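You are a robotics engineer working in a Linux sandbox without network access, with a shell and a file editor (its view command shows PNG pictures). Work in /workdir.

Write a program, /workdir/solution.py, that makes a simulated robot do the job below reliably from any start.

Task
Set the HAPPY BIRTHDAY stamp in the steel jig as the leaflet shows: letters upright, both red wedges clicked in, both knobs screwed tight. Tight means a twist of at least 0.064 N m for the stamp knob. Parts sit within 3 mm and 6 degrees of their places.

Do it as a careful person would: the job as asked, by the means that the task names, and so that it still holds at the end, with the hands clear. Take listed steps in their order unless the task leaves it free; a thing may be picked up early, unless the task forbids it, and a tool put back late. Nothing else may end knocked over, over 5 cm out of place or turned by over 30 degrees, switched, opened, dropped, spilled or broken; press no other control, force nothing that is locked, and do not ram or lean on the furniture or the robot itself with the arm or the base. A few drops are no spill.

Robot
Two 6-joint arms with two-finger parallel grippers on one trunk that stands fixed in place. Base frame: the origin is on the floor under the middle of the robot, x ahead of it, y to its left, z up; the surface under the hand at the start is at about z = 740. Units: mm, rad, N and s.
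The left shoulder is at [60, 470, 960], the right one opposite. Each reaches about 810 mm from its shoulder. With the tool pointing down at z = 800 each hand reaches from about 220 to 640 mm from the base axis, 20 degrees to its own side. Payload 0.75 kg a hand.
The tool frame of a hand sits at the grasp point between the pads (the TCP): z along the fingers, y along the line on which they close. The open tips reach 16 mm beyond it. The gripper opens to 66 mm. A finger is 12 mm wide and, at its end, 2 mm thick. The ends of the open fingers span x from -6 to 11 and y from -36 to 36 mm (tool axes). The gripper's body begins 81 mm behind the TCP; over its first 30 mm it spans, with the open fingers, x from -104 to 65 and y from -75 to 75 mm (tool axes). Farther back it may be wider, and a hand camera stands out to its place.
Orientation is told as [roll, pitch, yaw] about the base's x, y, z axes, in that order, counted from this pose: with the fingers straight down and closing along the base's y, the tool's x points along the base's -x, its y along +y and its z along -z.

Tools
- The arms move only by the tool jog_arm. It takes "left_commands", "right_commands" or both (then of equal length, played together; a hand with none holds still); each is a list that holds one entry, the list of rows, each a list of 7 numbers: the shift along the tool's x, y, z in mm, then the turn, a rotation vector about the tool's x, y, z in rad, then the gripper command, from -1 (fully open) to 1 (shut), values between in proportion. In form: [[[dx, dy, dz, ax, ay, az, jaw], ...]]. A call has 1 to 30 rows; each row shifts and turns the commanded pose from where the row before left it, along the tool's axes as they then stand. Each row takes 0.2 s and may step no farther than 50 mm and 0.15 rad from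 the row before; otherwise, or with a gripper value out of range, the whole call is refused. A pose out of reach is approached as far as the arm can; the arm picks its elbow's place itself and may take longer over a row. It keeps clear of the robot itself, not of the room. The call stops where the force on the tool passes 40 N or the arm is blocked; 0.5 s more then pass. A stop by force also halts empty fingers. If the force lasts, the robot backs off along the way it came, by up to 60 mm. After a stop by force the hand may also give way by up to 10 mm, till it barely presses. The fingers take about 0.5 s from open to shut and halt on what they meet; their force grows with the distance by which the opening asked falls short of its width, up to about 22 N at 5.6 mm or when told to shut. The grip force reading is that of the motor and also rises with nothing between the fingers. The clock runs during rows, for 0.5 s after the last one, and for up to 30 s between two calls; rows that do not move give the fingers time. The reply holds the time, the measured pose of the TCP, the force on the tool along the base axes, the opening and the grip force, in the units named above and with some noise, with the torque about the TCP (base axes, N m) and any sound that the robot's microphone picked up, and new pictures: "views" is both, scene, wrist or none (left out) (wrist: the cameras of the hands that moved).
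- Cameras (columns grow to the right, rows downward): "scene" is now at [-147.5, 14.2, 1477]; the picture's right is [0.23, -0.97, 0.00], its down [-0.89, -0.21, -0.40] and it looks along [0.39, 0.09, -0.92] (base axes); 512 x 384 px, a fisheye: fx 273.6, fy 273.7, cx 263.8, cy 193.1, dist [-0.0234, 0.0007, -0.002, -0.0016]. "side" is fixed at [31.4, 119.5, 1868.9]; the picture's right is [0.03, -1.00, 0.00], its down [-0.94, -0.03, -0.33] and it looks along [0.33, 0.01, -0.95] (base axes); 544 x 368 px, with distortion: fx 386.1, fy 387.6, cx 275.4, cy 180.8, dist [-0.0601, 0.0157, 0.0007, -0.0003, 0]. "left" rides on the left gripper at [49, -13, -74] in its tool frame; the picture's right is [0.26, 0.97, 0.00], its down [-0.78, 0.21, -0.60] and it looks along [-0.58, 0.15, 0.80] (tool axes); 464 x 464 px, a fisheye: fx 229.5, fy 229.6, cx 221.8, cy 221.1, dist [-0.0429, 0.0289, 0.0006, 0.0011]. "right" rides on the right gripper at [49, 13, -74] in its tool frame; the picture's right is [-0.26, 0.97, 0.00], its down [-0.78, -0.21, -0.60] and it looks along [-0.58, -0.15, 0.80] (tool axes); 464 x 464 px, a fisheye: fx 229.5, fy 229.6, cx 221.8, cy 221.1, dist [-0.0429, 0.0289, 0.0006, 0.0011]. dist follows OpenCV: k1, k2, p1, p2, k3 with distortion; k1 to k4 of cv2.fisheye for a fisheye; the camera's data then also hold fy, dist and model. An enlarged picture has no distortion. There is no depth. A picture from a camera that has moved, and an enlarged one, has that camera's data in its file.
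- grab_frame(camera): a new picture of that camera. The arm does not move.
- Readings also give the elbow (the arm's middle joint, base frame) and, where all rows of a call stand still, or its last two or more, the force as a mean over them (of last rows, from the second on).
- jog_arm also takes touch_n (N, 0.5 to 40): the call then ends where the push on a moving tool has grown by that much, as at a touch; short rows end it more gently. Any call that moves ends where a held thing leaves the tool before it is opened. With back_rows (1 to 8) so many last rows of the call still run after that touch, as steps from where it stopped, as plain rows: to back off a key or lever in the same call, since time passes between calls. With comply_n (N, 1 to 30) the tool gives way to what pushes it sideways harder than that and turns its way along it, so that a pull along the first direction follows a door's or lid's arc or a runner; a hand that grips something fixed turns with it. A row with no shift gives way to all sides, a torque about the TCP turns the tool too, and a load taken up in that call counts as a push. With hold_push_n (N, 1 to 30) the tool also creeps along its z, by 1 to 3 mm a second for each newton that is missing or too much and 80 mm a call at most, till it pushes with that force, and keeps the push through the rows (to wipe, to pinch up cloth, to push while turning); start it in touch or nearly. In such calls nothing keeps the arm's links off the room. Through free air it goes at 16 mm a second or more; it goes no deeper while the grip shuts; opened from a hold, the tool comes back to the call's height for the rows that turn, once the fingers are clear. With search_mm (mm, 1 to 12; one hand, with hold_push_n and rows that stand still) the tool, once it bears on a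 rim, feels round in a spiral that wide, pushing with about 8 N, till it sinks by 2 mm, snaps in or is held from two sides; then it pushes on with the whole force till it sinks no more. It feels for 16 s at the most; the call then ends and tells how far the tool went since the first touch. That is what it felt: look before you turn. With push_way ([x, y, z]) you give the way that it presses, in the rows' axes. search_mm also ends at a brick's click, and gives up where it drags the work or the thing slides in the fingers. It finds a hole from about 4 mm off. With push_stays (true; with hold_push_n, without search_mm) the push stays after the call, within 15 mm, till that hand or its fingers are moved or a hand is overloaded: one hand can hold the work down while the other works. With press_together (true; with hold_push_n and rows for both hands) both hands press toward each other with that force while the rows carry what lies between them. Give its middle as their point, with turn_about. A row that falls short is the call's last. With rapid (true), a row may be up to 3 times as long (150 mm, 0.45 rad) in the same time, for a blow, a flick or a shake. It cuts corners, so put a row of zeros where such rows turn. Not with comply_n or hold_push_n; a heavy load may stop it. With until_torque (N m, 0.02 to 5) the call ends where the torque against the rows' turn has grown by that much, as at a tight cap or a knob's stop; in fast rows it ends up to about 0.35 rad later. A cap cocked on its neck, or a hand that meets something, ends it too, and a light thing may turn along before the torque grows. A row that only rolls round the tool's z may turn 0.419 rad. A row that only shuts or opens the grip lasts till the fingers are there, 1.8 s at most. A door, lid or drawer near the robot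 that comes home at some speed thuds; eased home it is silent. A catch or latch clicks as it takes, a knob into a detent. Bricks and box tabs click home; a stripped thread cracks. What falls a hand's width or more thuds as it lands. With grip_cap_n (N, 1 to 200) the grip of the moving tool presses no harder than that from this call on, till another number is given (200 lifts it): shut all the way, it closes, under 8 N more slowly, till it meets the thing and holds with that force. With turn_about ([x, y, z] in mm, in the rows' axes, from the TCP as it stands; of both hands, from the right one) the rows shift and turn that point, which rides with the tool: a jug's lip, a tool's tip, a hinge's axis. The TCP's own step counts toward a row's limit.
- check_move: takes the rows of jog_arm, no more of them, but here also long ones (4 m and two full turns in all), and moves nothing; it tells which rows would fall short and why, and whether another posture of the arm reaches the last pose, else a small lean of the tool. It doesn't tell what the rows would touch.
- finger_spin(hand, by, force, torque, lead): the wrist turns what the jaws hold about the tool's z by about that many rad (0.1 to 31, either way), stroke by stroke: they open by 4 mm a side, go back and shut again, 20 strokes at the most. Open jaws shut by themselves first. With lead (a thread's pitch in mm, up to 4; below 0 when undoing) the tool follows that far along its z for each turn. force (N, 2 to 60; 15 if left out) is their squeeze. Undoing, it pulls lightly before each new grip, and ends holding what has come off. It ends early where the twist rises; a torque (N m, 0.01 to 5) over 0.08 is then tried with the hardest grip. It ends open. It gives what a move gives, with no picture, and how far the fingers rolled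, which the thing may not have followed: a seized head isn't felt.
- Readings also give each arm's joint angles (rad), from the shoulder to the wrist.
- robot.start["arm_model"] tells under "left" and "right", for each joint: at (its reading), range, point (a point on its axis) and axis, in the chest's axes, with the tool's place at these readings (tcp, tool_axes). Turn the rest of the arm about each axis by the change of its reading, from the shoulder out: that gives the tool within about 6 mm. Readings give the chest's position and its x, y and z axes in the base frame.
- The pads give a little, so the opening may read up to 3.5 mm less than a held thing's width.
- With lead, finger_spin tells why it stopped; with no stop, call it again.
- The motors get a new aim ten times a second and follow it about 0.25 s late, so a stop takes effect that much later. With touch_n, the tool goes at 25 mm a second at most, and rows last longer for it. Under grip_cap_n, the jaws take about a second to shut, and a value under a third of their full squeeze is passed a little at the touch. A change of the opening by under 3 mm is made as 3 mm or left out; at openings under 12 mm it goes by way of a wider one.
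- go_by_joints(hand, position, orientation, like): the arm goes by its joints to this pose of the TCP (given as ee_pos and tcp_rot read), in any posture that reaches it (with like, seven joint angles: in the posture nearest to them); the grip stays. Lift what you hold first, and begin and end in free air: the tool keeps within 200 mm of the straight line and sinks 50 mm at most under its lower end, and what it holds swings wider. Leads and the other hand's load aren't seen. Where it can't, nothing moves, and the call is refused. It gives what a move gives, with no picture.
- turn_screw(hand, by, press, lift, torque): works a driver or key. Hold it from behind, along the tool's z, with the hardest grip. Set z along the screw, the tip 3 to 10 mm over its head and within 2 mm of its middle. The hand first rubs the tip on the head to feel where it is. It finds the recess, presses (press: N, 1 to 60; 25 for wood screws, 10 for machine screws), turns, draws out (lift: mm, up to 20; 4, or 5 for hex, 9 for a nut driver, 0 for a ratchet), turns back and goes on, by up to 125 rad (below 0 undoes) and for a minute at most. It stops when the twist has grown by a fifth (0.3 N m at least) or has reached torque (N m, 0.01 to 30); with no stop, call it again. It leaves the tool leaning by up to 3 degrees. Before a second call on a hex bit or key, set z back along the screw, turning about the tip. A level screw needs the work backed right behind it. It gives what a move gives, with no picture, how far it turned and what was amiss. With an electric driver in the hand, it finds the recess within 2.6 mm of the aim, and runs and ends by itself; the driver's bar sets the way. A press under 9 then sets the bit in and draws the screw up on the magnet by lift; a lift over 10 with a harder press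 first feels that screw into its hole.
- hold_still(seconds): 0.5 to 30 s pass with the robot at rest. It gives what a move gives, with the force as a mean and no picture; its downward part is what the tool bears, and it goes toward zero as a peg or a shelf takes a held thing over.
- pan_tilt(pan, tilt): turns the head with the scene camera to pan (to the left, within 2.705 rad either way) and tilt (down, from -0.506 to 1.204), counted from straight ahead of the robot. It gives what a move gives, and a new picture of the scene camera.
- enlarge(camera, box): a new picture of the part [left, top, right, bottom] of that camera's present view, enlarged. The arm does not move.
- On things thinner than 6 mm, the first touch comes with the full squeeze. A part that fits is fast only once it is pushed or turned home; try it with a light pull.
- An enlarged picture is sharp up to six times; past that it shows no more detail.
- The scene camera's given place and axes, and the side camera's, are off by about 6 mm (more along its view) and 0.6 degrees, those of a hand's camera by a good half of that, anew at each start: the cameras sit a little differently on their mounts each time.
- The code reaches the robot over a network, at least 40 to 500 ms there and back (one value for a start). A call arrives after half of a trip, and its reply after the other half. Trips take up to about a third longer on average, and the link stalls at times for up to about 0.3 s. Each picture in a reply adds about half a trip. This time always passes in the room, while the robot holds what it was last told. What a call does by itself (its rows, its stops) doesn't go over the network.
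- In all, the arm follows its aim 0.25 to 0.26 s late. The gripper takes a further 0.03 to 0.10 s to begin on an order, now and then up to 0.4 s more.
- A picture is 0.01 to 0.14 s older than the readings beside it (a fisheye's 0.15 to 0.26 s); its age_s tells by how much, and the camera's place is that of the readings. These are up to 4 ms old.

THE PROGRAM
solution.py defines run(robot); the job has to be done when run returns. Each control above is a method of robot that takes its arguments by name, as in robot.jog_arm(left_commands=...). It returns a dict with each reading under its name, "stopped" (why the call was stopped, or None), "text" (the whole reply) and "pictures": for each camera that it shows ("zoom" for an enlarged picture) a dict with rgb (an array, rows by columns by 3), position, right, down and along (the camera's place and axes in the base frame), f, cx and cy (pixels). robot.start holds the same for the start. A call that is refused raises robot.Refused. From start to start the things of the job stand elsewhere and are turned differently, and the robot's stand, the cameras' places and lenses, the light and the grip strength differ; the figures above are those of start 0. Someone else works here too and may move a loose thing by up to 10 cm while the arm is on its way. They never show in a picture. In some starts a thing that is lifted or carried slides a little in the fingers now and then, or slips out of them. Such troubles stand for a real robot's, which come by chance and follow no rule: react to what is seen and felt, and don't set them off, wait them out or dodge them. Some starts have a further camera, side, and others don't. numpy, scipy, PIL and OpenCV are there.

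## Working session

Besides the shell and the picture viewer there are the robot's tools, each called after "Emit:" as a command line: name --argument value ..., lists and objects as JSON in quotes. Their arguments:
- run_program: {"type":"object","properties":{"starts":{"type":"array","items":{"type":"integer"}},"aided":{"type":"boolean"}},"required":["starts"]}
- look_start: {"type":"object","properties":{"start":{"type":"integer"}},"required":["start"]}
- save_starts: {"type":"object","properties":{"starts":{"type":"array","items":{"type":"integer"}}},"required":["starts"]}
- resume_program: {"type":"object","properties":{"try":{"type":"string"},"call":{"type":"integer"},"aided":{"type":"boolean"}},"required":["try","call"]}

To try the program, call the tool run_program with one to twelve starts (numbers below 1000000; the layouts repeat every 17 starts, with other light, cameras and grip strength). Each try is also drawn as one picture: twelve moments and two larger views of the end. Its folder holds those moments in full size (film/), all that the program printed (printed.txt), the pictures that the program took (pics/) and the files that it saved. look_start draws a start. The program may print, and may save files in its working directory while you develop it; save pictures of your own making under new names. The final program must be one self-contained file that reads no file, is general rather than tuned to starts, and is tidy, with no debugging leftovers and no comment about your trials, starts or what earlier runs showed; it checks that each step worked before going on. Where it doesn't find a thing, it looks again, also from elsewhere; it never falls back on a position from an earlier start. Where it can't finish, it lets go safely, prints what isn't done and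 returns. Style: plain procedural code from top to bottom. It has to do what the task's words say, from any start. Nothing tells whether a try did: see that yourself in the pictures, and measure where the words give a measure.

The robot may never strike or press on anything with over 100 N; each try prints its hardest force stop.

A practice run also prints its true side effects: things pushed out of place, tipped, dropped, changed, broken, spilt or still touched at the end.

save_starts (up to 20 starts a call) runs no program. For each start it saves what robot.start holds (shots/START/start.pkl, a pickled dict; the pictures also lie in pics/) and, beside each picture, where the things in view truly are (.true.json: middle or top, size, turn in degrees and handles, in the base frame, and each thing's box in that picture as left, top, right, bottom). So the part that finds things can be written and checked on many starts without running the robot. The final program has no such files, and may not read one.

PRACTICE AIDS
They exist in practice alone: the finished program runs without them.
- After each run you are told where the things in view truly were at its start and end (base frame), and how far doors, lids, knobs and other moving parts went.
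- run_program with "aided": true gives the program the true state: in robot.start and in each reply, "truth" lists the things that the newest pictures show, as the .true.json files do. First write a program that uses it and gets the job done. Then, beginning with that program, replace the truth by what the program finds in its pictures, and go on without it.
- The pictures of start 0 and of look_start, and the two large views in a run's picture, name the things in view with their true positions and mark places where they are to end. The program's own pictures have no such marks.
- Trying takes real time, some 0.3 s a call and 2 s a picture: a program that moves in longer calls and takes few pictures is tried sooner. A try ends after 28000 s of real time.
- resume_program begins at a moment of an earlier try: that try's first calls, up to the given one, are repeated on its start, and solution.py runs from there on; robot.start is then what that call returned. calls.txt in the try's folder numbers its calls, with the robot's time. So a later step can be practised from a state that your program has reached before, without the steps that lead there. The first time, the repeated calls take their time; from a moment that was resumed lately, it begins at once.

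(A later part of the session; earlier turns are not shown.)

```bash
        joints = joints_for(arm, tools)
        totals = costs + strain(joints) + 0.3 * arm.parked
        best = [k for k in np.argsort(totals)[:300] if np.isfinite(totals[k])]
        gaps = arm_clearance(arm, joints[best], WIDE_OPEN, obstacles(cell), 13)
        choices += [(totals[k], arm, tools[k]) for k, gap in zip(best, gaps) if gap > 12]
    if not choices:
        raise Trouble('no hand can get to a place')
    _, arm, tool = min(choices, key=lambda choice: choice[0])
    arm.opening = WIDE_OPEN
    travel(cell, arm, tool)
    return arm, tool


def look_at(cell, point, way, distance, reach):
    """A view of what is within reach of a point, by a hand that is a distance off and sees it from about this way."""
    tools = rigid(point) @ slants() @ rigid(-distance * Z)
    sights = unit(carry(tools, (49, 0, -74)) - point)
    arm, _ = go_to_best(cell, tools, 4 * norm(sights - unit(way), axis=1))
    return hand_view(cell, arm, around(point, reach))


# ---------------------------------------------------------------- picking up and putting down

def take(cell, move):
    """Look at a part from above it, grip it and lift it."""
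    arm, thing = move.arm, move.thing
    arm.opening = WIDE_OPEN
    travel(cell, arm, hover(thing.pose @ move.approach))
    confirm(cell, arm, thing)
    tool = thing.pose @ move.approach
    lift = max(TABLE + 3 - carry(tool, block(FINGER[0][0], (-15, 15), FINGER[2][:1]))[:, 2].min(), 0)
    tool = raised(tool, lift)
    thing.examined = False
    set_jaws(cell, arm, min(move.width + 2 * move.gap, WIDE_OPEN))
    glide(cell, arm, hover(tool), raised(tool, 18))
    settle(cell, arm, raised(tool, 9), 2.0)
    settle(cell, arm, tool, 1.3)
    set_jaws(cell, arm, 0.0)
    if not -4.5 < arm.width - move.width < move.gap:
        raise doubt(thing, 'is not between the fingers')
    arm.load, arm.hold = thing, rigid(-lift * tool[2, :3]) @ inv(move.grasp)
    glide(cell, arm, hover(tool))
    check_load(cell, arm)


def rise(cell, arm):
    """Lift a hand that is low down straight up, as far as the arm can."""
    if carry(arm.goal, FINGERTIP)[2] < TABLE + 70:
        way = line(arm.goal, hover(arm.goal), 8)
        glide(cell, arm, *way[np.isfinite(joints_for(arm, way)).all(1)][-1:], touching=True)


def let_go(cell, arm, gap=JAW_GAP):
    """Open the jaws and lift the hand clear."""
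    ease(cell, arm)
    arm.load = None
    set_jaws(cell, arm, min(arm.width + 2 + 2 * gap, WIDE_OPEN) if arm.opening == 0 else arm.opening)
    rise(cell, arm)
    set_jaws(cell, arm, WIDE_OPEN)


def check_room(cell, arm, pose):
    """Make sure that the hand, as it now holds its load, can put it in a pose."""
    joints = joints_for(arm, (pose @ inv(arm.hold))[None])
    if not np.isfinite(joints).all() or arm_clearance(arm, joints, arm.width + 6, obstacles(cell, arm.load), 1) < -1.5:
        raise Trouble(f'the {arm.load.kind.name} has shifted too far in the fingers')


def set_down(cell, arm, target):
    thing, tool = arm.load, target @ inv(arm.hold)
    glide(cell, arm, hover(tool), raised(tool, 8))
    settle(cell, arm, raised(tool, 3), 2.0)
    glide(cell, arm, raised(tool, -2))
    let_go(cell, arm)
    thing.pose = target


def put_down(cell, arm, target):
    travel(cell, arm, hover(target @ inv(arm.hold)))
    check_load(cell, arm)
    check_room(cell, arm, target)
    set_down(cell, arm, target)


def put_aside(cell, arm):
    """Put the load down at any free place, however it is held."""
    thing = arm.load
    see_load(cell, arm, view_on(cell, arm, thing))
    as_held = Record(grasps=inv(arm.hold)[None], widths=np.array([arm.width + 1]))
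    for rests in (None, [resting(thing.kind.shape, thing.pose)]):
        stages, fees = stages_for(cell, thing, rests)
        poses = stages[:, None] @ thing.kind.twins
        costs = grasp_costs(arm, as_held, poses, obstacles(cell, thing), JAW_GAP)[..., 0] + fees[:, None]
        if np.isfinite(costs).any():
            target = poses.reshape(-1, 4, 4)[costs.argmin()]
            travel(cell, arm, hover(target @ inv(arm.hold)))
            return set_down(cell, arm, target)
    raise Trouble(f'there is no place to put the {thing.kind.name} down')


def free_hands(cell):
    """After a trouble, leave both hands empty, open and clear of things."""
    for arm in cell.arms:
        if arm.load:
            ease(cell, arm)
            rise(cell, arm)
            if arm.width > 8:
                put_aside(cell, arm)
            else:
                cell.things.remove(arm.load)
        if arm.opening < WIDE_OPEN:
            let_go(cell, arm)


def make_room(cell, thing):
    """Move the loose neighbour away that most hinders the gripping of a part."""
    def hindrance(other):
        freed = np.isfinite(pick_costs(cell, thing, obstacles(cell, thing, other))[0]).any()
        return apart(thing, other) + 150 * (other.sign in cell.homes) + 200 * (not freed)

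    near = [other for other in loose(cell) if other is not thing and not other.doubtful and apart(thing, other) < 150]
    if np.isfinite(pick_costs(cell, thing, obstacles(cell, thing, *near))[0]).any():
        for other in sorted(near, key=hindrance):
            move = plan_move(cell, other)
            if move:
                cell.shifted.add(other.sign)
                take(cell, move)
                return put_down(cell, move.arm, move.target)
    raise doubt(thing, 'cannot be reached')


def bring(cell, parts, goal=None, extra=0.0):
    """Get the handiest of some parts into the hand that can put it in a goal, or else in any free place.

    It goes by way of the table if need be. Returns that arm and the pose to put the part in.
    """
    for _ in range(7):
        moves = [move for move in (plan_move(cell, thing, goal, extra) for thing in parts) if move]
        if not moves:
            make_room(cell, parts[0])
            continue
        move = min(moves, key=lambda move: move.cost)
        take(cell, move)
        if move.last:
            return move.arm, move.target
        put_down(cell, move.arm, move.target)
        parts = [move.thing]
    raise Trouble(f'there is no way to bring the {parts[0].kind.name}')
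P
cat > src/pb_search.py <<'P'


# ---------------------------------------------------------------- keeping track of the parts

ROWS = {SLOT_MIDDLE: FLOWER + 'HAPPY' + FLOWER, -SLOT_MIDDLE: 'BIRTHDAY'}
PARTS = Counter([('stamp', sign) for row in ROWS.values() for sign in row]
                + [(name, None) for name in ('frame', 'wedge', 'wedge', 'knob', 'knob')])


def loose(cell):
    return [thing for thing in cell.things if not thing.set and thing.kind not in (JIG, LEAFLET)]


def lacking(cell):
    """The names of the parts, and of the spare stamps, that are not accounted for."""
    wanted = PARTS + Counter(('stamp', sign) for sign in cell.homes)
    found = Counter((thing.kind.name, thing.sign) for thing in cell.things if not thing.doubtful)
    return {name for name, _ in wanted - found}


def near_jig(cell, thing, margin):
    """Whether a part comes within a margin of the jig, seen from above."""
    corners = carry(inv(cell.jig.pose) @ thing.pose, thing.kind.shape.corners)
    return thing.kind is not FRAME and (np.abs(corners[:, :2]) < (127 + margin, 53 + margin)).all(1).any()


def look_again(cell):
    """Survey the table with the head camera, keeping what the hands have found out about parts that lie as before."""
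    earlier = loose(cell)
    known = [thing for thing in cell.things if thing not in earlier]
    found = survey(head_view(cell), cell.bounds, known)
    cell.things = known + found
    cell.jig = next((thing for thing in cell.things if thing.kind is JIG), None)
    if cell.jig is None:
        raise Trouble('the jig is not found')
    for thing in loose(cell):
        thing.doubtful = near_jig(cell, thing, 0) or thing.kind in STAMPS and not (thing.sign and upright(thing))
        for old in earlier:
            if old.kind.name == thing.kind.name and apart(old, thing) < thing.kind.radius / 2:
                thing.doubtful |= old.doubtful
                if old.examined:
                    vars(thing).update(vars(old))


def pose_in(cell, views, thing):
    """The kind and pose of a part, however it lies, that best fit some views, and the share of its edges found."""
    middle, screens = middle_of(thing), screens_near(cell, thing)
    if thing.kind is not FRAME:
        places, scores = middle + level_grid(*[np.arange(-24, 25, 3)] * 2, 0).reshape(-1, 1, 3), 0
        places = places + np.multiply.outer(np.arange(-15, 37, 3), Z)
        for view in views:
            free = colours_in(view)['red' if thing.kind is WEDGE else 'wood']
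            for other in cell.things:
                if other is not thing and not other.doubtful and other.kind not in (JIG, FRAME, LEAFLET):
                    claim(view, free, other)
            blur = 10 * view.focal[0] / norm(middle - origin(view.pose))
            scores = scores + sample(cv2.GaussianBlur(free.astype(np.float32), (0, 0), blur), project(view, places))
        middle = places.reshape(-1, 3)[(scores - norm(places - middle, axis=2) / 300).argmax()]
    turns = rigid(middle, GUESSES[:200, 3:] * (0.08 if thing.kind is FRAME else 1.4)) @ rigid(-origin(thing.pose))
    trials = [(kind, turn @ thing.pose @ rigid(-kind.shape.middle), 0)
              for kind in (STAMPS if thing.kind in STAMPS else [thing.kind]) for turn in turns]
    for spread, keep in ((4, 20), (3, 6), (1.5, 1)):
        spread = np.repeat([spread, spread * 60 / thing.kind.radius], 3)
        trials = [(kind, *fit(views, kind.shape, pose, spread, None, screens)) for kind, pose, _ in trials]
        trials = sorted(trials, key=lambda trial: -trial[2])[:keep]
    return trials[0]


def read_stamp(cell, stamp, views):
    """Read a stamp that may have its top at either end. Unread, it is taken to have its top at the lower end."""
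    stamp.sign, stamp.lead = None, 0.0
    for closer in (False, False, True, True):
        way = stamp.pose[:3, 2]
        if closer and way[2] > -0.5:
            views = [look_at(cell, carry(stamp.pose, STAMP_HEIGHT * Z), way + 0.7 * Z, 70, 35)]
        if any([identify(view, stamp, 2, 90) for view in views]):
            return
        stamp.pose = end_for_end(stamp)
    if stamp.pose[2, 2] > 0:
        stamp.pose = end_for_end(stamp)


def examine(cell, thing):
    """Look closely at a part from two sides, and strike it off if it is not there. A stamp on its face is turned up."""
    for _ in range(3):
        side = cell.random.uniform(0, 2 * np.pi)
        views = [look_at(cell, middle_of(thing), carry(about(Z, side + turn), (0.55, 0, 1)), 50 + thing.kind.radius,
                         thing.kind.radius + 30) for turn in (0, np.pi)]
        thing.kind, thing.pose, share = pose_in(cell, views, thing)
        twice = any(apart(thing, other) < 8 for other in cell.things if other is not thing and not other.doubtful
                    and other.kind.name == thing.kind.name)
        if share < 0.5 or twice:
            return cell.things.remove(thing)
        thing.doubtful, thing.examined = False, True
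        if thing.kind in STAMPS:
            read_stamp(cell, thing, views)
        if thing.sign or thing.kind not in STAMPS:
            return
        thing.doubtful = True
        put_down(cell, *bring(cell, [thing]))


def take_stock(cell):
    """Account for all parts: by the head camera, then by the hands' cameras. What has fallen on the jig is taken off."""
    look_again(cell)
    spots = [origin(cell.jig.pose), *level_grid((330, 580), range(-480, 500, 240), TABLE).reshape(-1, 3)]
    while lacking(cell):
        unsure = [thing for thing in loose(cell) if thing.kind.name in lacking(cell) and not thing.examined
                  and (thing.doubtful or not spots)]
        if unsure:
            examine(cell, min(unsure, key=lambda thing: thing.lead))
        elif spots:
            for thing in survey(look_at(cell, spots.pop(0), Z, 140, 150), cell.bounds, cell.things):
                thing.doubtful = True
                cell.things.append(thing)
        else:
            break
    cell.things = [thing for thing in cell.things if not (thing.doubtful and near_jig(cell, thing, 0))]
    for thing in loose(cell):
        if thing.sign and ('stamp', thing.sign) not in PARTS and upright(thing):
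            cell.homes.setdefault(thing.sign, thing.pose)
        if near_jig(cell, thing, -1):
            put_down(cell, *bring(cell, [thing]))
    cell.unsure = False


def find(cell, name, sign=None):
    """The loose parts of this name and sign."""
    if cell.unsure:
        take_stock(cell)
    parts = [thing for thing in loose(cell) if (thing.kind.name, thing.sign) == (name, sign) and not thing.doubtful]
    if not parts:
        raise Trouble(f'no {name} {sign} is found' if sign else f'no {name} is found')
    return parts
P
cat > src/pc_steps.py <<'P'


# ---------------------------------------------------------------- the leaflet's steps

SLOT_SLACK = 7.5
THREAD_TOP, PITCH, STROKE_STEP = 23.0, 1.0, 0.1


def fetch_hemmed_in(cell):
    """Move out those parts that the hands could no longer get at once the jig is filled."""
    for name, sign in PARTS:
        for thing in find(cell, name, sign):
            boxes = obstacles(cell, *[other for other in loose(cell) if other.sign not in cell.homes])
            boxes += boxes_of([thing_of(FINISHED, raised(cell.jig.pose, JIG_HEIGHT))])
            if thing.kind is not FRAME and pick_costs(cell, thing, boxes)[0].min() > 6:
                put_down(cell, *bring(cell, [thing]))


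def sits_at(pose, place, slack, degrees=5.0):
    """Whether a pose is within a slack along each axis, and within some degrees, of a place."""
    error = inv(place) @ pose
    return (np.abs(origin(error)) < slack).all() and norm(turn_of(error)) < degrees * DEG


def lower_into(cell, arm, tool, rim, way):
    """Lower the load from just above a rim to its place, feeling to and fro along a way where it meets the rim."""
    glide(cell, arm, raised(tool, rim - 5), stride=2.5)
    for reach in (1.5, 2.5, 3.5, 0):
        if miss(arm, tool)[2] > 2.5 - rim:
            glide(cell, arm, raised(tool, -1), stride=4, touching=True)
            return miss(arm, tool)[2] > -2
        if reach:
            glide(cell, arm, *[rigid(share * reach * way) @ raised(tool, rim - 5) for share in (1, -1, 0)],
                  stride=0.8, touching=True)
    return False


def set_frame(cell):
    arm, goal = bring(cell, find(cell, 'frame'), raised(cell.jig.pose, JIG_HEIGHT))
    frame = arm.load
    travel(cell, arm, raised(goal @ inv(arm.hold), 45))
    for tries in range(3):
        check_load(cell, arm)
        check_room(cell, arm, goal)
        tool = goal @ inv(arm.hold)
        glide(cell, arm, raised(tool, 25), raised(tool, 16))
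        settle(cell, arm, raised(tool, 12), 1.0)
        if lower_into(cell, arm, tool, 8, Y if tries == 1 else X):
            break
        glide(cell, arm, raised(tool, 25), touching=True)
    else:
        raise Trouble('the frame does not go into the jig')
    let_go(cell, arm)
    frame.pose = goal
    seen = measure(cell, arm, view_on(cell, arm, frame), frame, (2, 2, 2, 1, 1, 1))
    if not seen or not sits_at(frame.pose, goal, (4, 4, 3), 2.5):
        raise doubt(frame, 'does not sit in the jig')
    frame.set = True
    cell.frame, cell.seat = frame, rigid((*origin(frame.pose)[:2], goal[2, 3]), heading(frame.pose) * Z)


def see_frame(cell, arm, view):
    cell.frame.pose = cell.seat
    if not measure(cell, arm, view, cell.frame, (1.5, 1.5, 1.5, 0.3, 0.3, 0.4)):
        raise Trouble('the frame is not seen in the jig')


def see_both(cell, arm):
    """Measure the load and the frame in one picture."""
    view = hand_view(cell, arm, around(carry(arm.load.pose, 8 * Z), 48))
    check_load(cell, arm, view)
    see_frame(cell, arm, view)


def see_in_frame(cell, arm, thing, place, slack, spread=(2, 1, 2, 1, 2, 2)):
    """Make sure that a part sits at a place in the frame's axes. Returns its pose in these."""
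    view = hand_view(cell, arm, around(carry(cell.seat @ place, thing.kind.shape.middle), 48))
    see_frame(cell, arm, view)
    thing.pose = cell.frame.pose @ place
    seen = measure(cell, arm, view, thing, spread, cell.frame.pose) and not misread(view, thing)
    say('  IN FRAME', origin(inv(cell.frame.pose) @ thing.pose) - origin(place), turn_of(inv(cell.frame.pose @ place) @ thing.pose) / DEG)
    if not seen or not sits_at(thing.pose, cell.frame.pose @ place, slack):
        raise doubt(thing, 'does not sit in its place')
    return inv(cell.frame.pose) @ thing.pose


def slot_costs(kind, height, least, best, most):
    """Further costs for the grasps that put a part into a slot.

    The right hand does it, closing across the slot and leaning in from the arrows' end.
    """
    lean = np.arctan2(-kind.grasps[:, 0, 2], -kind.grasps[:, 2, 2]) / DEG
    fine = ((np.abs(kind.grasps[:, 1, 1]) > 0.9) & (np.abs(carry(kind.grasps, FINGERTIP)[:, 2] - height) < 1)
            & (lean > least) & (lean < most) & ((kind.grasps[:, 0, 0] > 0) | (kind is WEDGE)))
    return [np.full(len(lean), np.inf), np.where(fine, ((lean - best) / 25) ** 2, np.inf)]


def enter_slot(cell, arm, place):
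    """Put the load into a slot at a place in the frame's axes. Returns the tool's pose for that place.

    The load goes in tilted, its low edge first. That edge slides to the slot's wall, and then the load is righted.
    """
    def tool_for(height, shift=0.0, tilt=0.0):
        edge = rigid(origin(place) - 10 * Y)
        tilted = edge @ rigid((0, shift, height), tilt * DEG * X) @ inv(edge)
        return cell.frame.pose @ tilted @ place @ inv(arm.hold)

    travel(cell, arm, tool_for(48))
    for _ in range(3):
        for height in (10, 5):
            see_both(cell, arm)
            check_room(cell, arm, cell.frame.pose @ place)
            settle(cell, arm, tool_for(FRAME_HEIGHT + height, 1.8, 6), 1.8, origin(arm.hold))
        glide(cell, arm, tool_for(FRAME_HEIGHT - 4.5, 1.8, 6), tool_for(FRAME_HEIGHT - 5.5, -2.5, 6),
              tool_for(FRAME_HEIGHT - 9, -1), stride=2.5)
        if miss(arm, tool_for(FRAME_HEIGHT - 4), origin(arm.hold))[2] > 0:
            glide(cell, arm, tool_for(0), stride=4, touching=True)
            if miss(arm, tool_for(4), origin(arm.hold))[2] > 0:
                return tool_for(0)
        glide(cell, arm, tool_for(FRAME_HEIGHT + 14), touching=True)
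    raise Trouble(f'the {arm.load.kind.name} does not go into its slot')


def set_stamp(cell, y, number):
    """Put a row's next stamp in at the slot's free end, and slide the row along to make room for what follows."""
    row = ROWS[y]
    lengths = [24 if sign == FLOWER else 16 for sign in row] + [0]
    stamps = find(cell, 'stamp', row[number])
    entry = cell.seat @ rigid((SLOT_END - SLOT_SLACK - lengths[number] / 2, y, 0))
    arm, goal = bring(cell, stamps, entry, slot_costs(stamps[0].kind, 23, 14, 24, 46))
    stamp, place = arm.load, inv(cell.seat) @ goal
    tool = enter_slot(cell, arm, place)
    slide = lengths[number + 1] + SLOT_SLACK
    beyond = 2 if number >= len(row) - 2 else 0
    glide(cell, arm, rigid(-(slide + beyond) * cell.frame.pose[:3, 0]) @ tool, stride=4, touching=True)
    let_go(cell, arm, 3.5)
    for k, other in enumerate(cell.rows[y]):
        other.pose = cell.seat @ rigid((SLOT_END - SLOT_SLACK - slide - sum(lengths[k:number + 1]) + lengths[k] / 2, y, 0))
    see_in_frame(cell, arm, stamp, rigid(-slide * X) @ place, (3.5, 2.5, 2.5))
    stamp.set = True
    cell.rows[y].append(stamp)


def set_wedge(cell, y):
    """Put a wedge in at a row's end, and press it down with the shut fingers till it clicks."""
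    if not (y in cell.wedges and cell.wedges[y][0].set):
        wedges = find(cell, 'wedge')
        arm, goal = bring(cell, wedges, cell.seat @ rigid((SLOT_END - SLOT_SLACK, y, 0)), slot_costs(WEDGE, 28, 20, 45, 60))
        wedge, place, cell.clicks = arm.load, inv(cell.seat) @ goal, 0
        enter_slot(cell, arm, place)
        wedge.set, wedge.pose, cell.wedges[y] = True, goal, (wedge, raised(place, 1))
        let_go(cell, arm, 3.5)
    wedge, place = cell.wedges[y]
    if cell.clicks:
        return
    tools = rigid(carry(wedge.pose, 68 * Z)) @ slants() @ rigid(-FINGERTIP)
    arm, tool = go_to_best(cell, tools, 6 * np.arccos(-tools[:, 2, 2]))
    see_in_frame(cell, arm, wedge, place, (3.5, 2.5, 4.5))
    tool = rigid(carry(wedge.pose, 39.5 * Z) - carry(tool, FINGERTIP)) @ tool
    set_jaws(cell, arm, 0.0)
    glide(cell, arm, raised(tool, 25), raised(tool, 10))
    settle(cell, arm, raised(tool, 4), 1.5)
    reply = glide(cell, arm, raised(tool, -1))
    for force in range(5, 31, 4):
        if cell.clicks or norm(reply[arm.name + '_ft_force']) > 31:
            break
        reply = follow(cell, arm, np.tile(joints_for(arm, arm.goal), (3, 1)), push=force)
        say('PRESS', force, miss(arm, tool), reply[arm.name + '_ft_force'], turn_of(tool @ inv(arm.tool)) / DEG)
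    ease(cell, arm)
    glide(cell, arm, raised(tool, 30), touching=True)
    set_jaws(cell, arm, WIDE_OPEN)
    if not cell.clicks:
        raise Trouble('the wedge has not clicked')


def mount_knob(cell, x):
    """Stand a knob on a stud."""
    knobs = find(cell, 'knob')
    by_head = np.where(KNOB.widths < 30, 0, np.inf)
    arm, goal = bring(cell, knobs, cell.seat @ rigid((x, 0, THREAD_TOP)), [by_head, by_head])
    knob, place = arm.load, inv(cell.seat) @ raised(goal, -THREAD_TOP)

    def tool_for(height, shift=0j):
        return cell.frame.pose @ rigid((shift.real, shift.imag, height)) @ place @ inv(arm.hold)

    def is_on():
        return miss(arm, tool_for(STUD_TOP - 2.5), origin(arm.hold))[2] > 0

    travel(cell, arm, tool_for(55))
    for _ in range(4):
        for height in (8, 3):
            see_both(cell, arm)
            check_room(cell, arm, goal)
            settle(cell, arm, tool_for(STUD_TOP + height), 1.2, origin(arm.hold))
        glide(cell, arm, tool_for(THREAD_TOP - 2), stride=2.5)
        for radius in (1.2, 2.2):
            if not is_on():
                circle = [*radius * np.exp(2j * np.pi * np.arange(9) / 8), 0j]
                glide(cell, arm, *[tool_for(THREAD_TOP - 2, shift) for shift in circle], touching=True)
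        if is_on():
            let_go(cell, arm)
            see_in_frame(cell, arm, knob, raised(place, THREAD_TOP), 3.0, KNOB_SPREAD)
            knob.set, cell.knobs[x] = True, knob
            return
        glide(cell, arm, tool_for(STUD_TOP + 12), touching=True)
    raise Trouble('the knob does not go onto its stud')


KNOB_SPREAD = (1, 1, 2, 1.5, 1.5, 0.1)


def stroke_at(cell, knob, stud):
    """The arm that can best turn a knob on a stud, and its tool's poses along a clockwise stroke, in the stud's axes."""
    choices, boxes = [], obstacles(cell, knob)
    for arm, lean in itertools.product(cell.arms, range(-40, 41, 5)):
        grasps = about(Z, -STROKE_STEP * np.arange(130)) @ rigid(33 * Z, lean * DEG * Y) @ DOWN @ rigid(-FINGERTIP)
        low, high = (joints_for(arm, raised(stud, height) @ grasps) for height in (FRAME_HEIGHT, THREAD_TOP + 28))
        fine = (strain(low) < 0.65) & (strain(high) < 0.95)
        fine[fine] = arm_clearance(arm, low[fine], 44, boxes, 6) > 5
        runs, count = ndimage.label(fine[:-1] & fine[1:] & (np.abs(np.diff(low, axis=0)).max(1) < 0.3))
        for steps in (np.flatnonzero(runs == run + 1) for run in range(count)):
            spare = max(len(steps) - 30, 0) // 2
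            steps = steps[spare:spare + 30]
            if len(steps) > 7:
                choices.append((abs(lean) / 12 + 20 / (len(steps) - 3) + strain(low[steps]).max(), arm, grasps[steps]))
    if not choices:
        raise Trouble('no hand can turn the knob')
    return min(choices, key=lambda choice: choice[0])[1:]


def turn_once(cell, arm, path):
    """Grip a knob, turn it along a path till its twist rises, let go and turn back.

    Returns the turn and the twist that the wrist bore at its end.
    """
    def twist_in(reply):
        return arm.tool[:3, 2] @ reply[arm.name + '_moment']

    def reached():
        return norm(path - arm.joints, axis=1).argmin()

    settle(cell, arm, tool_at(arm, path[0]), 1.5)
    set_jaws(cell, arm, 0.0)
    if not 23 < arm.width < 31:
        raise Trouble('the fingers have not got the knob')
    reply = follow(cell, arm, path[:-4], push=4, until_torque=0.1)
    if reply['stopped']:
        reply = follow(cell, arm, np.vstack([arm.joints, path[reached() + 1:][:3]]), push=4)
    twist = -twist_in(reply)
    if twist > 0.12:
        say('  twist', twist)
        twist = min(twist, -twist_in(follow(cell, arm, np.vstack([arm.joints, path[reached() + 1:][:1]]), push=4)))
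    steps = reached()
    ease(cell, arm)
    set_jaws(cell, arm, 44)
    follow(cell, arm, np.vstack([joints_for(arm, arm.goal), path[steps::-1]]))
    return steps * STROKE_STEP, twist


def set_knob(cell, x):
    """Put a knob on a stud, and turn it stroke by stroke till it is down and takes a twist well beyond the free one."""
    if not (x in cell.knobs and cell.knobs[x].set):
        mount_knob(cell, x)
    knob, stud = cell.knobs[x], cell.seat @ rigid(x * X)
    arm, stroke = stroke_at(cell, knob, stud)
    say('STROKE', arm.name, len(stroke), np.arccos(min(1, -stroke[0, 2, 2])) / DEG)
    arm.opening = WIDE_OPEN
    travel(cell, arm, raised(stud, THREAD_TOP + 28) @ stroke[0])
    arm.opening = 44
    height, turned, twists = (inv(stud) @ knob.pose)[2, 3], 0.0, [0.05]
    while turned < 9 * 2 * np.pi and len(twists) < 120:
        height = see_in_frame(cell, arm, knob, rigid((x, 0, height)), 4.0, KNOB_SPREAD)[2, 3]
        say('  height %.2f turned %.1f twist %.2f' % (height, turned, twists[-1]))
        if height < FRAME_HEIGHT + 1.3 and twists[-1] > np.median(twists) + 0.11:
            return let_go(cell, arm)
        sunk = np.arange(len(stroke)) * STROKE_STEP * PITCH / (2 * np.pi)
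        turn, twist = turn_once(cell, arm, joints_for(arm, raised(cell.frame.pose @ rigid((x, 0, height)) @ stroke, -sunk)))
        turned += turn
        twists.append(twist)
    raise Trouble('the knob does not get tight')
P
cat > src/pz_main.py <<'P'


# ---------------------------------------------------------------- the job

def restore_spares(cell):
    """Put back a spare stamp that the hands have moved, or that a falling part has toppled or spun round."""
    take_stock(cell)
    for stamp in loose(cell):
        home = cell.homes.get(stamp.sign)
        if home is not None and not sits_at(stamp.pose, home, 25, 22):
            if stamp.sign in cell.shifted or not upright(stamp) or sits_at(stamp.pose, home, 25, 180):
                put_down(cell, *bring(cell, [stamp], home))


def check_rows(cell):
    """Read the finished rows once more with the head camera."""
    view = head_view(cell)
    for stamp in itertools.chain(*cell.rows.values()):
        say('final', stamp.sign, likeness(view, stamp.pose, [stamp.sign], 4).max())
        if likeness(view, stamp.pose, [stamp.sign], 4).max() < 0.6:
            raise Trouble(f'the stamp {stamp.sign} is not seen in its place')


def attempt(cell, step, *arguments):
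    """Try a step till it has worked, starting over with free hands and a new look after each trouble."""
    for cell.failures in range(8):
        try:
            if cell.failures:
                free_hands(cell)
            step(cell, *arguments)
            return True
        except (Trouble, cell.robot.Refused) as trouble:
            say('TROUBLE', trouble)
            cell.trouble, cell.unsure = trouble, True
    return False


def withdraw(cell):
    free_hands(cell)
    park(cell, *cell.arms)


def run(robot):
    cell = Record(robot=robot, arms=[arm_of(robot.start, name) for name in SIDES], head_error=np.eye(4),
                  bounds=((200, -640), (900, 700)), things=[], unsure=True, homes={}, shifted=set(),
                  jig=None, frame=None, seat=None, rows={y: [] for y in ROWS}, wedges={}, knobs={}, clicks=0,
                  random=np.random.default_rng(0), failures=0, trouble=None)
    steps = [('calibrating', calibrate), ('getting the parts within reach', fetch_hemmed_in),
             ('putting the frame into the jig', set_frame)]
    steps += [(f'setting {sign} in {row}', set_stamp, y, k) for y, row in ROWS.items() for k, sign in enumerate(row)]
    steps += [(f'clicking the wedge in after {row}', set_wedge, y) for y, row in ROWS.items()]
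    steps += [(f'screwing the {name} knob tight', set_knob, -side * STUD_X) for name, side in SIDES.items()]
    steps += [('leaving the spare stamps as they were', restore_spares), ('checking the rows', check_rows)]
    while steps and attempt(cell, *steps[0][1:]):
        steps.pop(0)
    if steps:
        print(f'Stopped because {cell.trouble}. Not done: ' + '; '.join(step[0] for step in steps))
    if not attempt(cell, withdraw):
        print(f'The hands are not clear because {cell.trouble}.')
P
python3 - <<'P'
exec(open('/workdir/dev/ed.py').read())
sub('p3',"Returns the pose, the share of its edges that were found and its remaining spread.","Returns the pose and the share of its edges that were found.")
sub('p3',"return pose, 0.0, spread / np.repeat([1, DEG], 3)","return pose, 0.0")
sub('p3','''    share = (weights[rows, best] > 0.15).mean()
    return posed(x), share, np.sqrt(np.diag(inv(information))) * spread / np.repeat([1, DEG], 3)
''','''    return posed(x), (weights[rows, best] > 0.15).mean()
''')
sub('p3','''            information = weighted @ slopes + np.eye(6)
            step = np.linalg.solve(information, weighted''','''            step = np.linalg.solve(weighted @ slopes + np.eye(6), weighted''')
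sub('p8',"tool, share, _ = fit(","tool, share = fit(")
sub('dev/hook2.py',"(p, share, left)","(p, share)")
sub('dev/hook2.py',"def _planned(m, b, cell, thing, *a):","def _planned(m, b, cell, thing, *a):")
sub('dev/hook.py',"""def _surveyed(r, b, view, *a):
    things = r[1]""","""def _surveyed(r, b, view, *a):
    things = r""")
sub('dev/hook.py',"if t.kind.name == 'stamp')), r[0])","if t.kind.name == 'stamp')), [(t.kind.name, t.sign, middle_of(t).round()) for t in things if t.kind in STAMPS and not (t.sign and upright(t))])")
P
cat >> dev/hook2.py <<'P'
def _posed(r, b, cell, views, thing):
    say('  POSE', r[0].name, 'share %.2f' % r[2], carry(r[1], r[0].shape.middle), 'was', middle_of(thing), 'axes z', r[1][2, :3], 'cpu %.0f' % (time.process_time() - b))
    for view in views: _draw(view, [(r[0].shape, r[1])], screens_near(cell, thing), 'pose')
    _keep(f'e{DEV.calls:04d}.pkl', (_state(cell), views, thing, r))
_wrap('pose_in', _posed, lambda *a: time.process_time())
_wrap('read_stamp', lambda r, b, cell, stamp, views: say('  READ', stamp.sign, '%.2f' % stamp.lead, stamp.pose[2, :3]))
_wrap('put_aside', before=lambda cell, arm: say('  ASIDE', arm.load.kind.name))
_wrap('make_room', before=lambda cell, thing: say('  MAKE ROOM', thing.kind.name, thing.sign))
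P
dev/build.sh && python3 -c "
exec(open('dev/lib.py').read())" && python3 -m pyflakes solution.py 2>&1 | head
```

```text
python3.13: No module named pyflakes
```

```bash
cd /workdir; ls; wc -l src/*.py; cat dev/build.sh; cat src/p1*.py src/p2*.py
```

```text
dev
m.png
pics
runs
shots
solution.py
src
start0
  149 src/p1_geometry.py
  146 src/p2_models.py
  106 src/p3_fit.py
   86 src/p4_letters.py
  192 src/p5_survey.py
  130 src/p6_arms.py
  108 src/p7_clearance.py
  171 src/p8_calibration.py
  140 src/p9_plan.py
  256 src/pa_skills.py
  134 src/pb_search.py
  280 src/pc_steps.py
   59 src/pz_main.py
 1957 total
#!/bin/bash
# usage: build.sh [checkpoint.bin [experiment.py]]
cd /workdir
python3 - "$@" <<'P'
import glob,sys,base64
s=''.join(open(f).read() for f in sorted(glob.glob('src/p*.py')))
h=open('dev/hook.py').read().replace("exec(open('/workdir/dev/hook2.py').read())",open('dev/hook2.py').read())
if len(sys.argv)>1: h=h.replace("RESUME = None #RESUME","RESUME = %r"%base64.b64encode(open(sys.argv[1],'rb').read()))
if len(sys.argv)>2: h+=open(sys.argv[2]).read()
open('solution.py','w').write(s+h)
compile(s+h,'solution.py','exec')
P
"""Sets the HAPPY BIRTHDAY stamp in its steel jig, in the order that the leaflet gives.

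The head camera finds the parts, and the stamps serve as landmarks for calibrating cameras and joints.
Each part is measured again by a hand camera before it is gripped, while it is held and once it is placed.
Units are mm, rad, N and s. A pose is a 4 x 4 matrix in the base frame unless it is said otherwise.
"""
import itertools
from collections import Counter

import cv2
import numpy as np
from numpy.linalg import inv, norm
from scipy import ndimage
from scipy.optimize import least_squares
from scipy.spatial import ConvexHull
from scipy.spatial.transform import Rotation


class Record:
    """A bundle of named values."""

    def __init__(self, **values):
        vars(self).update(values)


class Trouble(Exception):
    """A step has not worked."""


# ---------------------------------------------------------------- poses and cameras

X, Y, Z = np.eye(3)
DEG = np.pi / 180
TABLE = 740.0


def rigid(shift=(0, 0, 0), turn=(0, 0, 0)):
    """The pose with this origin and rotation vector; arrays of them give arrays of poses."""
    shift, turn = np.broadcast_arrays(np.asarray(shift, float), np.asarray(turn, float))
    pose = np.zeros(shift.shape[:-1] + (4, 4))
    if turn.size:
        pose[..., :3, :3] = Rotation.from_rotvec(turn.reshape(-1, 3).copy()).as_matrix().reshape(turn.shape + (3,))
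    pose[..., :3, 3] = shift
    pose[..., 3, 3] = 1
    return pose


def about(axis, angle):
    return rigid(turn=np.multiply.outer(angle, axis))


def origin(pose):
    return pose[..., :3, 3]


def turn_of(pose):
    return Rotation.from_matrix(pose[..., :3, :3]).as_rotvec()


def heading(pose):
    return np.arctan2(pose[1, 0], pose[0, 0])


def carry(pose, points):
    """Points given in a pose's own axes, in the axes that the pose is given in."""
    points = np.asarray(points, float)
    moved = points @ np.swapaxes(pose[..., :3, :3], -1, -2)
    return moved + (origin(pose) if points.ndim == 1 else origin(pose)[..., None, :])


def unit(vectors):
    return vectors / (norm(vectors, axis=-1, keepdims=True) + 1e-12)


def view_of(picture):
    """A picture of the robot's with its camera's nominal pose."""
    u, _, vt = np.linalg.svd(np.array([picture['right'], picture['down'], picture['along']], float).T)
    pose = rigid(picture['position'])
    pose[:3, :3] = u @ vt
    return Record(rgb=np.asarray(picture['rgb']), pose=pose,
                  focal=np.array([picture['f'], picture.get('fy', picture['f'])], float),
                  centre=np.array([picture['cx'], picture['cy']], float),
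                  fisheye=picture['dist'] if picture.get('model') == 'fisheye' else None)


def project(view, points):
    local = (np.asarray(points, float) - origin(view.pose)) @ view.pose[:3, :3]
    if view.fisheye is None:
        return local[..., :2] / np.maximum(local[..., 2:], 1e-3) * view.focal + view.centre
    angle = np.arctan2(norm(local[..., :2], axis=-1, keepdims=True), local[..., 2:])
    radius = angle * np.polyval([*view.fisheye[::-1], 1], angle ** 2)
    return unit(local[..., :2]) * radius * view.focal + view.centre


def rays(view, pixels):
    """The directions in which a view without distortion sees these pixels."""
    flat = (np.asarray(pixels, float) - view.centre) / view.focal
    return np.concatenate([flat, np.ones_like(flat[..., :1])], -1) @ view.pose[:3, :3].T


def on_level(view, pixels, height):
    way = rays(view, pixels)
    return origin(view.pose) + way * (height - view.pose[2, 3]) / way[..., 2:]


def in_picture(view, pixels, border):
    size = np.array(view.rgb.shape[1::-1])
    return ((pixels >= border) & (pixels <= size - 1 - border)).all(-1)


def sample(image, pixels):
    pixels = pixels.astype(np.float32)
    return cv2.remap(image, pixels[..., 0], pixels[..., 1], cv2.INTER_LINEAR, borderMode=cv2.BORDER_REPLICATE)


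# ---------------------------------------------------------------- the arms' kinematics

UPPER_ARM, FOREARM, HAND = np.array([59.55, 0, 300]), 300.0, 199.8
SIDES = {'left': 1, 'right': -1}
DOWN = np.diag([-1.0, 1, -1, 1])


def links(arm, joints):
    """The poses of upper arm, forearm and tool at these joint angles."""
    q = np.moveaxis(np.asarray(joints, float), -1, 0)
    upper = rigid(arm.shoulder, np.multiply.outer(q[0], Z)) @ about(Y, q[1])
    fore = upper @ rigid(UPPER_ARM, np.multiply.outer(q[2], Y))
    wrist = fore @ rigid(FOREARM * Z, np.multiply.outer(q[3], Z)) @ about(Y, q[4])
    return upper, fore, wrist @ rigid(HAND * Z, np.multiply.outer(q[5], Z))


def tool_at(arm, joints):
    return links(arm, joints)[2]


def joints_for(arm, tool):
    """The joint angles, elbow up and wrist bent down, for poses of the tool; nan where out of reach."""
    wrist = origin(tool) - HAND * tool[..., :3, 2] - arm.shoulder
    upper, lean = norm(UPPER_ARM), np.arctan2(UPPER_ARM[0], UPPER_ARM[2])
    cosine = ((wrist ** 2).sum(-1) - upper ** 2 - FOREARM ** 2) / (2 * upper * FOREARM)
    bend = np.arccos(np.clip(cosine, -1, 1))
    waist = np.arctan2(wrist[..., 1], wrist[..., 0])
    slope = np.arctan2(norm(wrist[..., :2], axis=-1), wrist[..., 2])
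    shoulder = slope - np.arctan2(FOREARM * np.sin(bend), upper + FOREARM * np.cos(bend)) - lean
    rest = about(Y, -shoulder - bend - lean) @ about(Z, -waist) @ tool
    joints = np.stack([waist, shoulder, bend + lean, np.arctan2(rest[..., 1, 2], rest[..., 0, 2]),
                       np.arccos(np.clip(rest[..., 2, 2], -1, 1)),
                       np.arctan2(rest[..., 2, 1], -rest[..., 2, 0])], -1)
    return np.where((np.abs(cosine) <= 1)[..., None], joints, np.nan)


# ---------------------------------------------------------------- the parts' shapes

def block(xs, ys, zs):
    return np.array(list(itertools.product(xs, ys, zs)), float)


def turned(profile, x=0.0, sides=32):
    """The corners of a solid of revolution about z, from its (height, radius) pairs."""
    angles = (np.arange(sides) + 0.5) * 2 * np.pi / sides
    return np.array([(x + r * np.cos(a), r * np.sin(a), z) for z, r in profile for a in angles])


def patch(xs, ys, z):
    return np.array([(xs[0], ys[0], z), (xs[1], ys[0], z), (xs[1], ys[1], z), (xs[0], ys[1], z)], float)


def faces_of(solid):
    return np.unique(ConvexHull(solid).equations.round(5), axis=0)


def shape_of(solids, marks=(), spacing=1.5, bevel=0.15):
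    """A part's model from convex solids and polygons painted on it.

    It holds points along the outer edges, each with the edge's direction and the normals of its two faces.
    The edges show a little inside the solids' own, by the bevel.
    """
    faces = [faces_of(solid) for solid in solids]
    edges = []
    for solid, planes in zip(solids, faces):
        on = np.abs(solid @ planes[:, :3].T + planes[:, 3]) < 0.01
        for i, j in zip(*np.nonzero(np.triu(on.T.astype(int) @ on == 2, 1))):
            edges.append((*solid[on[:, i] & on[:, j]], planes[i, :3], planes[j, :3]))
    for mark in marks:
        normal = unit(np.cross(mark[1] - mark[0], mark[2] - mark[1]))
        edges += [(a, b, normal, normal) for a, b in zip(mark, np.roll(mark, 1, 0))]
    rows = []
    for a, b, first, second in edges:
        count = max(1, int(norm(b - a) / spacing))
        rows += [(a + (b - a) * (k + 0.5) / count, unit(b - a), first, second) for k in range(count)]
    points, ways, first, second = np.array(rows).transpose(1, 0, 2)
    fold = (first * second).sum(1)
    buried = np.zeros(len(points), bool)
    for own, other in ((first, second), (second, first)):
        probe = points + 0.4 * unit(other - fold[:, None] * own) - 0.03 * own
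        for planes in faces:
            buried |= (probe @ planes[:, :3].T + planes[:, 3] < 0).all(1) & (fold < 0.9999)
    keep = ~buried
    points = points - bevel * (first + second) * ((fold < 0.9999) / (1 + fold))[:, None]
    faces = [planes + (0, 0, 0, bevel) for planes in faces]
    corners = np.vstack(solids)
    return Record(solids=solids, faces=faces, points=points[keep], ways=ways[keep], first=first[keep],
                  second=second[keep], sharp=((fold < 0.87) | (fold > 0.9999))[keep], corners=corners,
                  middle=(corners.min(0) + corners.max(0)) / 2)


STAMP_HEIGHT, STAMP_DEPTH = 36.0, 20.0
FRAME_HEIGHT, SLOT_END, SLOT_MIDDLE, STUD_X, STUD_TOP = 16.0, 71.5, 21.0, 96.0, 28.0
JIG_HEIGHT = 8.0
WEDGE_THICKNESS = 13.0
RED_LINE = (-6.7, 6.7), (-8.9, -6.8)


def frame_shape():
    heights, along = (0, FRAME_HEIGHT), (-SLOT_END, SLOT_END)
    solids = [block(along, (-10.5, 10.5), heights)]
    marks = []
    for s in (-1, 1):
        solids += [block(along, (31.5 * s, 40 * s), heights), block((SLOT_END * s, 114 * s), (-40, 40), heights),
                   turned([(FRAME_HEIGHT, 3), (STUD_TOP - 0.8, 3), (STUD_TOP, 2.2)], STUD_X * s, 16)]
        y = SLOT_MIDDLE * s
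        marks.append(np.array([(74, y, FRAME_HEIGHT), (83, y - 7, FRAME_HEIGHT), (83, y + 7, FRAME_HEIGHT)], float))
    return shape_of(solids, marks, 2.0)


def jig_shape():
    stop = np.vstack([block((-15, 15), (0, 8), (JIG_HEIGHT,)), block((-15, 15), (0,), (13,)),
                      block((-15, 15), (2.5, 8), (16,))])
    places = [rigid((x, 40.5, 0)) for x in (-85, 85)] + [rigid((114.6, 0, 0), -90 * DEG * Z)]
    stops = [carry(about(Z, a) @ place, stop) for a in (0, np.pi) for place in places]
    tabs = [block((127.5 * s, 148 * s), (-12, 12), (0, 4)) for s in (-1, 1)]
    return shape_of(stops + tabs + [block((-127.5, 127.5), (-53.2, 53.2), (0, JIG_HEIGHT))], spacing=2.0)


def wedge_shape():
    """Upright, with the origin on the floor of the slot that it sits in."""
    body = np.vstack([block((-4.5, 4.5), (-9.75, 9.75), (0.4,)), block((-6.55, 6.55), (-9.75, 9.75), (10, 38))])
    return shape_of([body] + [block((-6.55, 6.55), (9.75 * s, 13.55 * s), (16.1, 18.9)) for s in (-1, 1)], spacing=1.0)


def knob_shape():
    """Upright, with the mouth of its hole at the origin."""
    hole = turned([(0, 3.3)], sides=12)[::-1]
    return shape_of([turned([(0, 10.5), (1, 11), (22, 8.5)]), turned([(22, 8.5), (29, 14), (41, 14), (46, 9)])],
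                    [hole], 1.0, 0.0)


# A finger at its tip and at its root: its span in x, its span in y outward from the opening, and its z.
FINGER = ((-0.94, 8.55), (-13.7, 21.5)), ((-0.09, 2.8), (3.45, 15.2)), (16.43, -20.0)
FINGERTIP = np.array([3.8, 0, 15.0])


def resting(shape, turn):
    """The pose, turned like another, in which a shape touches the level z = 0 with its middle over the origin."""
    turn = rigid(-origin(turn)) @ turn
    return rigid(-carry(turn, shape.middle) * (1, 1, 0) - carry(turn, shape.corners)[:, 2].min() * Z) @ turn


def kind_of(name, shape, colour, rests, twins=(0,), grips=(), rounding=0.0):
    """A kind of part.

    Rests are the turns in which it can lie on a level, the steadiest first. Twins are the turns about its own z
    that change nothing. Grips are the (axis, point, width) at which the fingertips may close on it; they give the
    grasps, which are poses of the tool in the part's axes.
    """
    rests = [resting(shape, rigid(turn=turn)) for turn in rests]
    boxes = [(rigid((s.min(0) + s.max(0)) / 2), np.ptp(s, axis=0) / 2, rounding) for s in shape.solids]
    leans = about(Z, np.array([0, np.pi]))[:, None] @ about(Y, np.arange(0, 360, 5) * DEG) @ rigid(-FINGERTIP)
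    grasps = [(rigid(point, np.cross(Y, axis) * np.pi / 2) @ lean, width)
              for axis, point, width in grips for lean in leans.reshape(-1, 4, 4)]
    return Record(name=name, shape=shape, colour=colour, rests=rests, twins=about(Z, np.array(twins) * DEG),
                  grasps=np.array([grasp for grasp, _ in grasps]), widths=np.array([width for _, width in grasps]),
                  boxes=boxes, radius=norm(shape.corners - shape.middle, axis=1).max())


def stamp_kind(length, marks, twins):
    shape = shape_of([block((-length / 2, length / 2), (-10, 10), (0, STAMP_HEIGHT))], marks, 1.0)
    grips = [(axis, (0, 0, z), width) for z in (23, 14, 30) for axis, width in ((Y, STAMP_DEPTH), (X, length))]
    return kind_of('stamp', shape, 'tan', [0 * X, 90 * DEG * Y, 90 * DEG * X, np.pi * X], twins, grips)


LETTER_STAMP = stamp_kind(16.0, [patch(*RED_LINE, STAMP_HEIGHT)], (0,))
FLOWER_STAMP = stamp_kind(24.0, [], (0, 180))
STAMPS = [LETTER_STAMP, FLOWER_STAMP]
FRAME = kind_of('frame', frame_shape(), 'teal', [0 * X], (0,), [(Y, (x, 0, 7), 21.0) for x in (0, -15, 15)])
WEDGE = kind_of('wedge', wedge_shape(), 'red', [90 * DEG * Y, 180 * DEG * X], (0, 180),
                [(Y, (0, 0, 28), 19.5), (Y, (0, 0, 8), 19.5), (Z, (0, 0, 19), 37.6)])
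KNOB = kind_of('knob', knob_shape(), 'brown', [86 * DEG * Y, 0 * X, 180 * DEG * X], range(0, 360, 15),
               [(Y, (0, 0, 35), 28.0), (Z, (0, 0, 23), 46.0)], 8.0)
JIG = kind_of('jig', jig_shape(), 'grey', [0 * X], (0, 180))
FINISHED = kind_of('finished', shape_of([block((-114, 114), (-40, 40), (0, 38)),
                                         block((-110, 110), (-14, 14), (38, 62))]), 'teal', [0 * X])
DRAWING = kind_of('drawing', shape_of([block((-194, 194), (117, 257), (-0.1, 0))], (), 8.0, 0.0), 'teal', [0 * X])
DRAWING.rests = [rigid(-94 * Y, 60 * DEG * X)]
LEAFLET = kind_of('leaflet', shape_of([block((-211, 211), (0, 305), (-40, 0))], spacing=8.0), 'grey', [0 * X])
```

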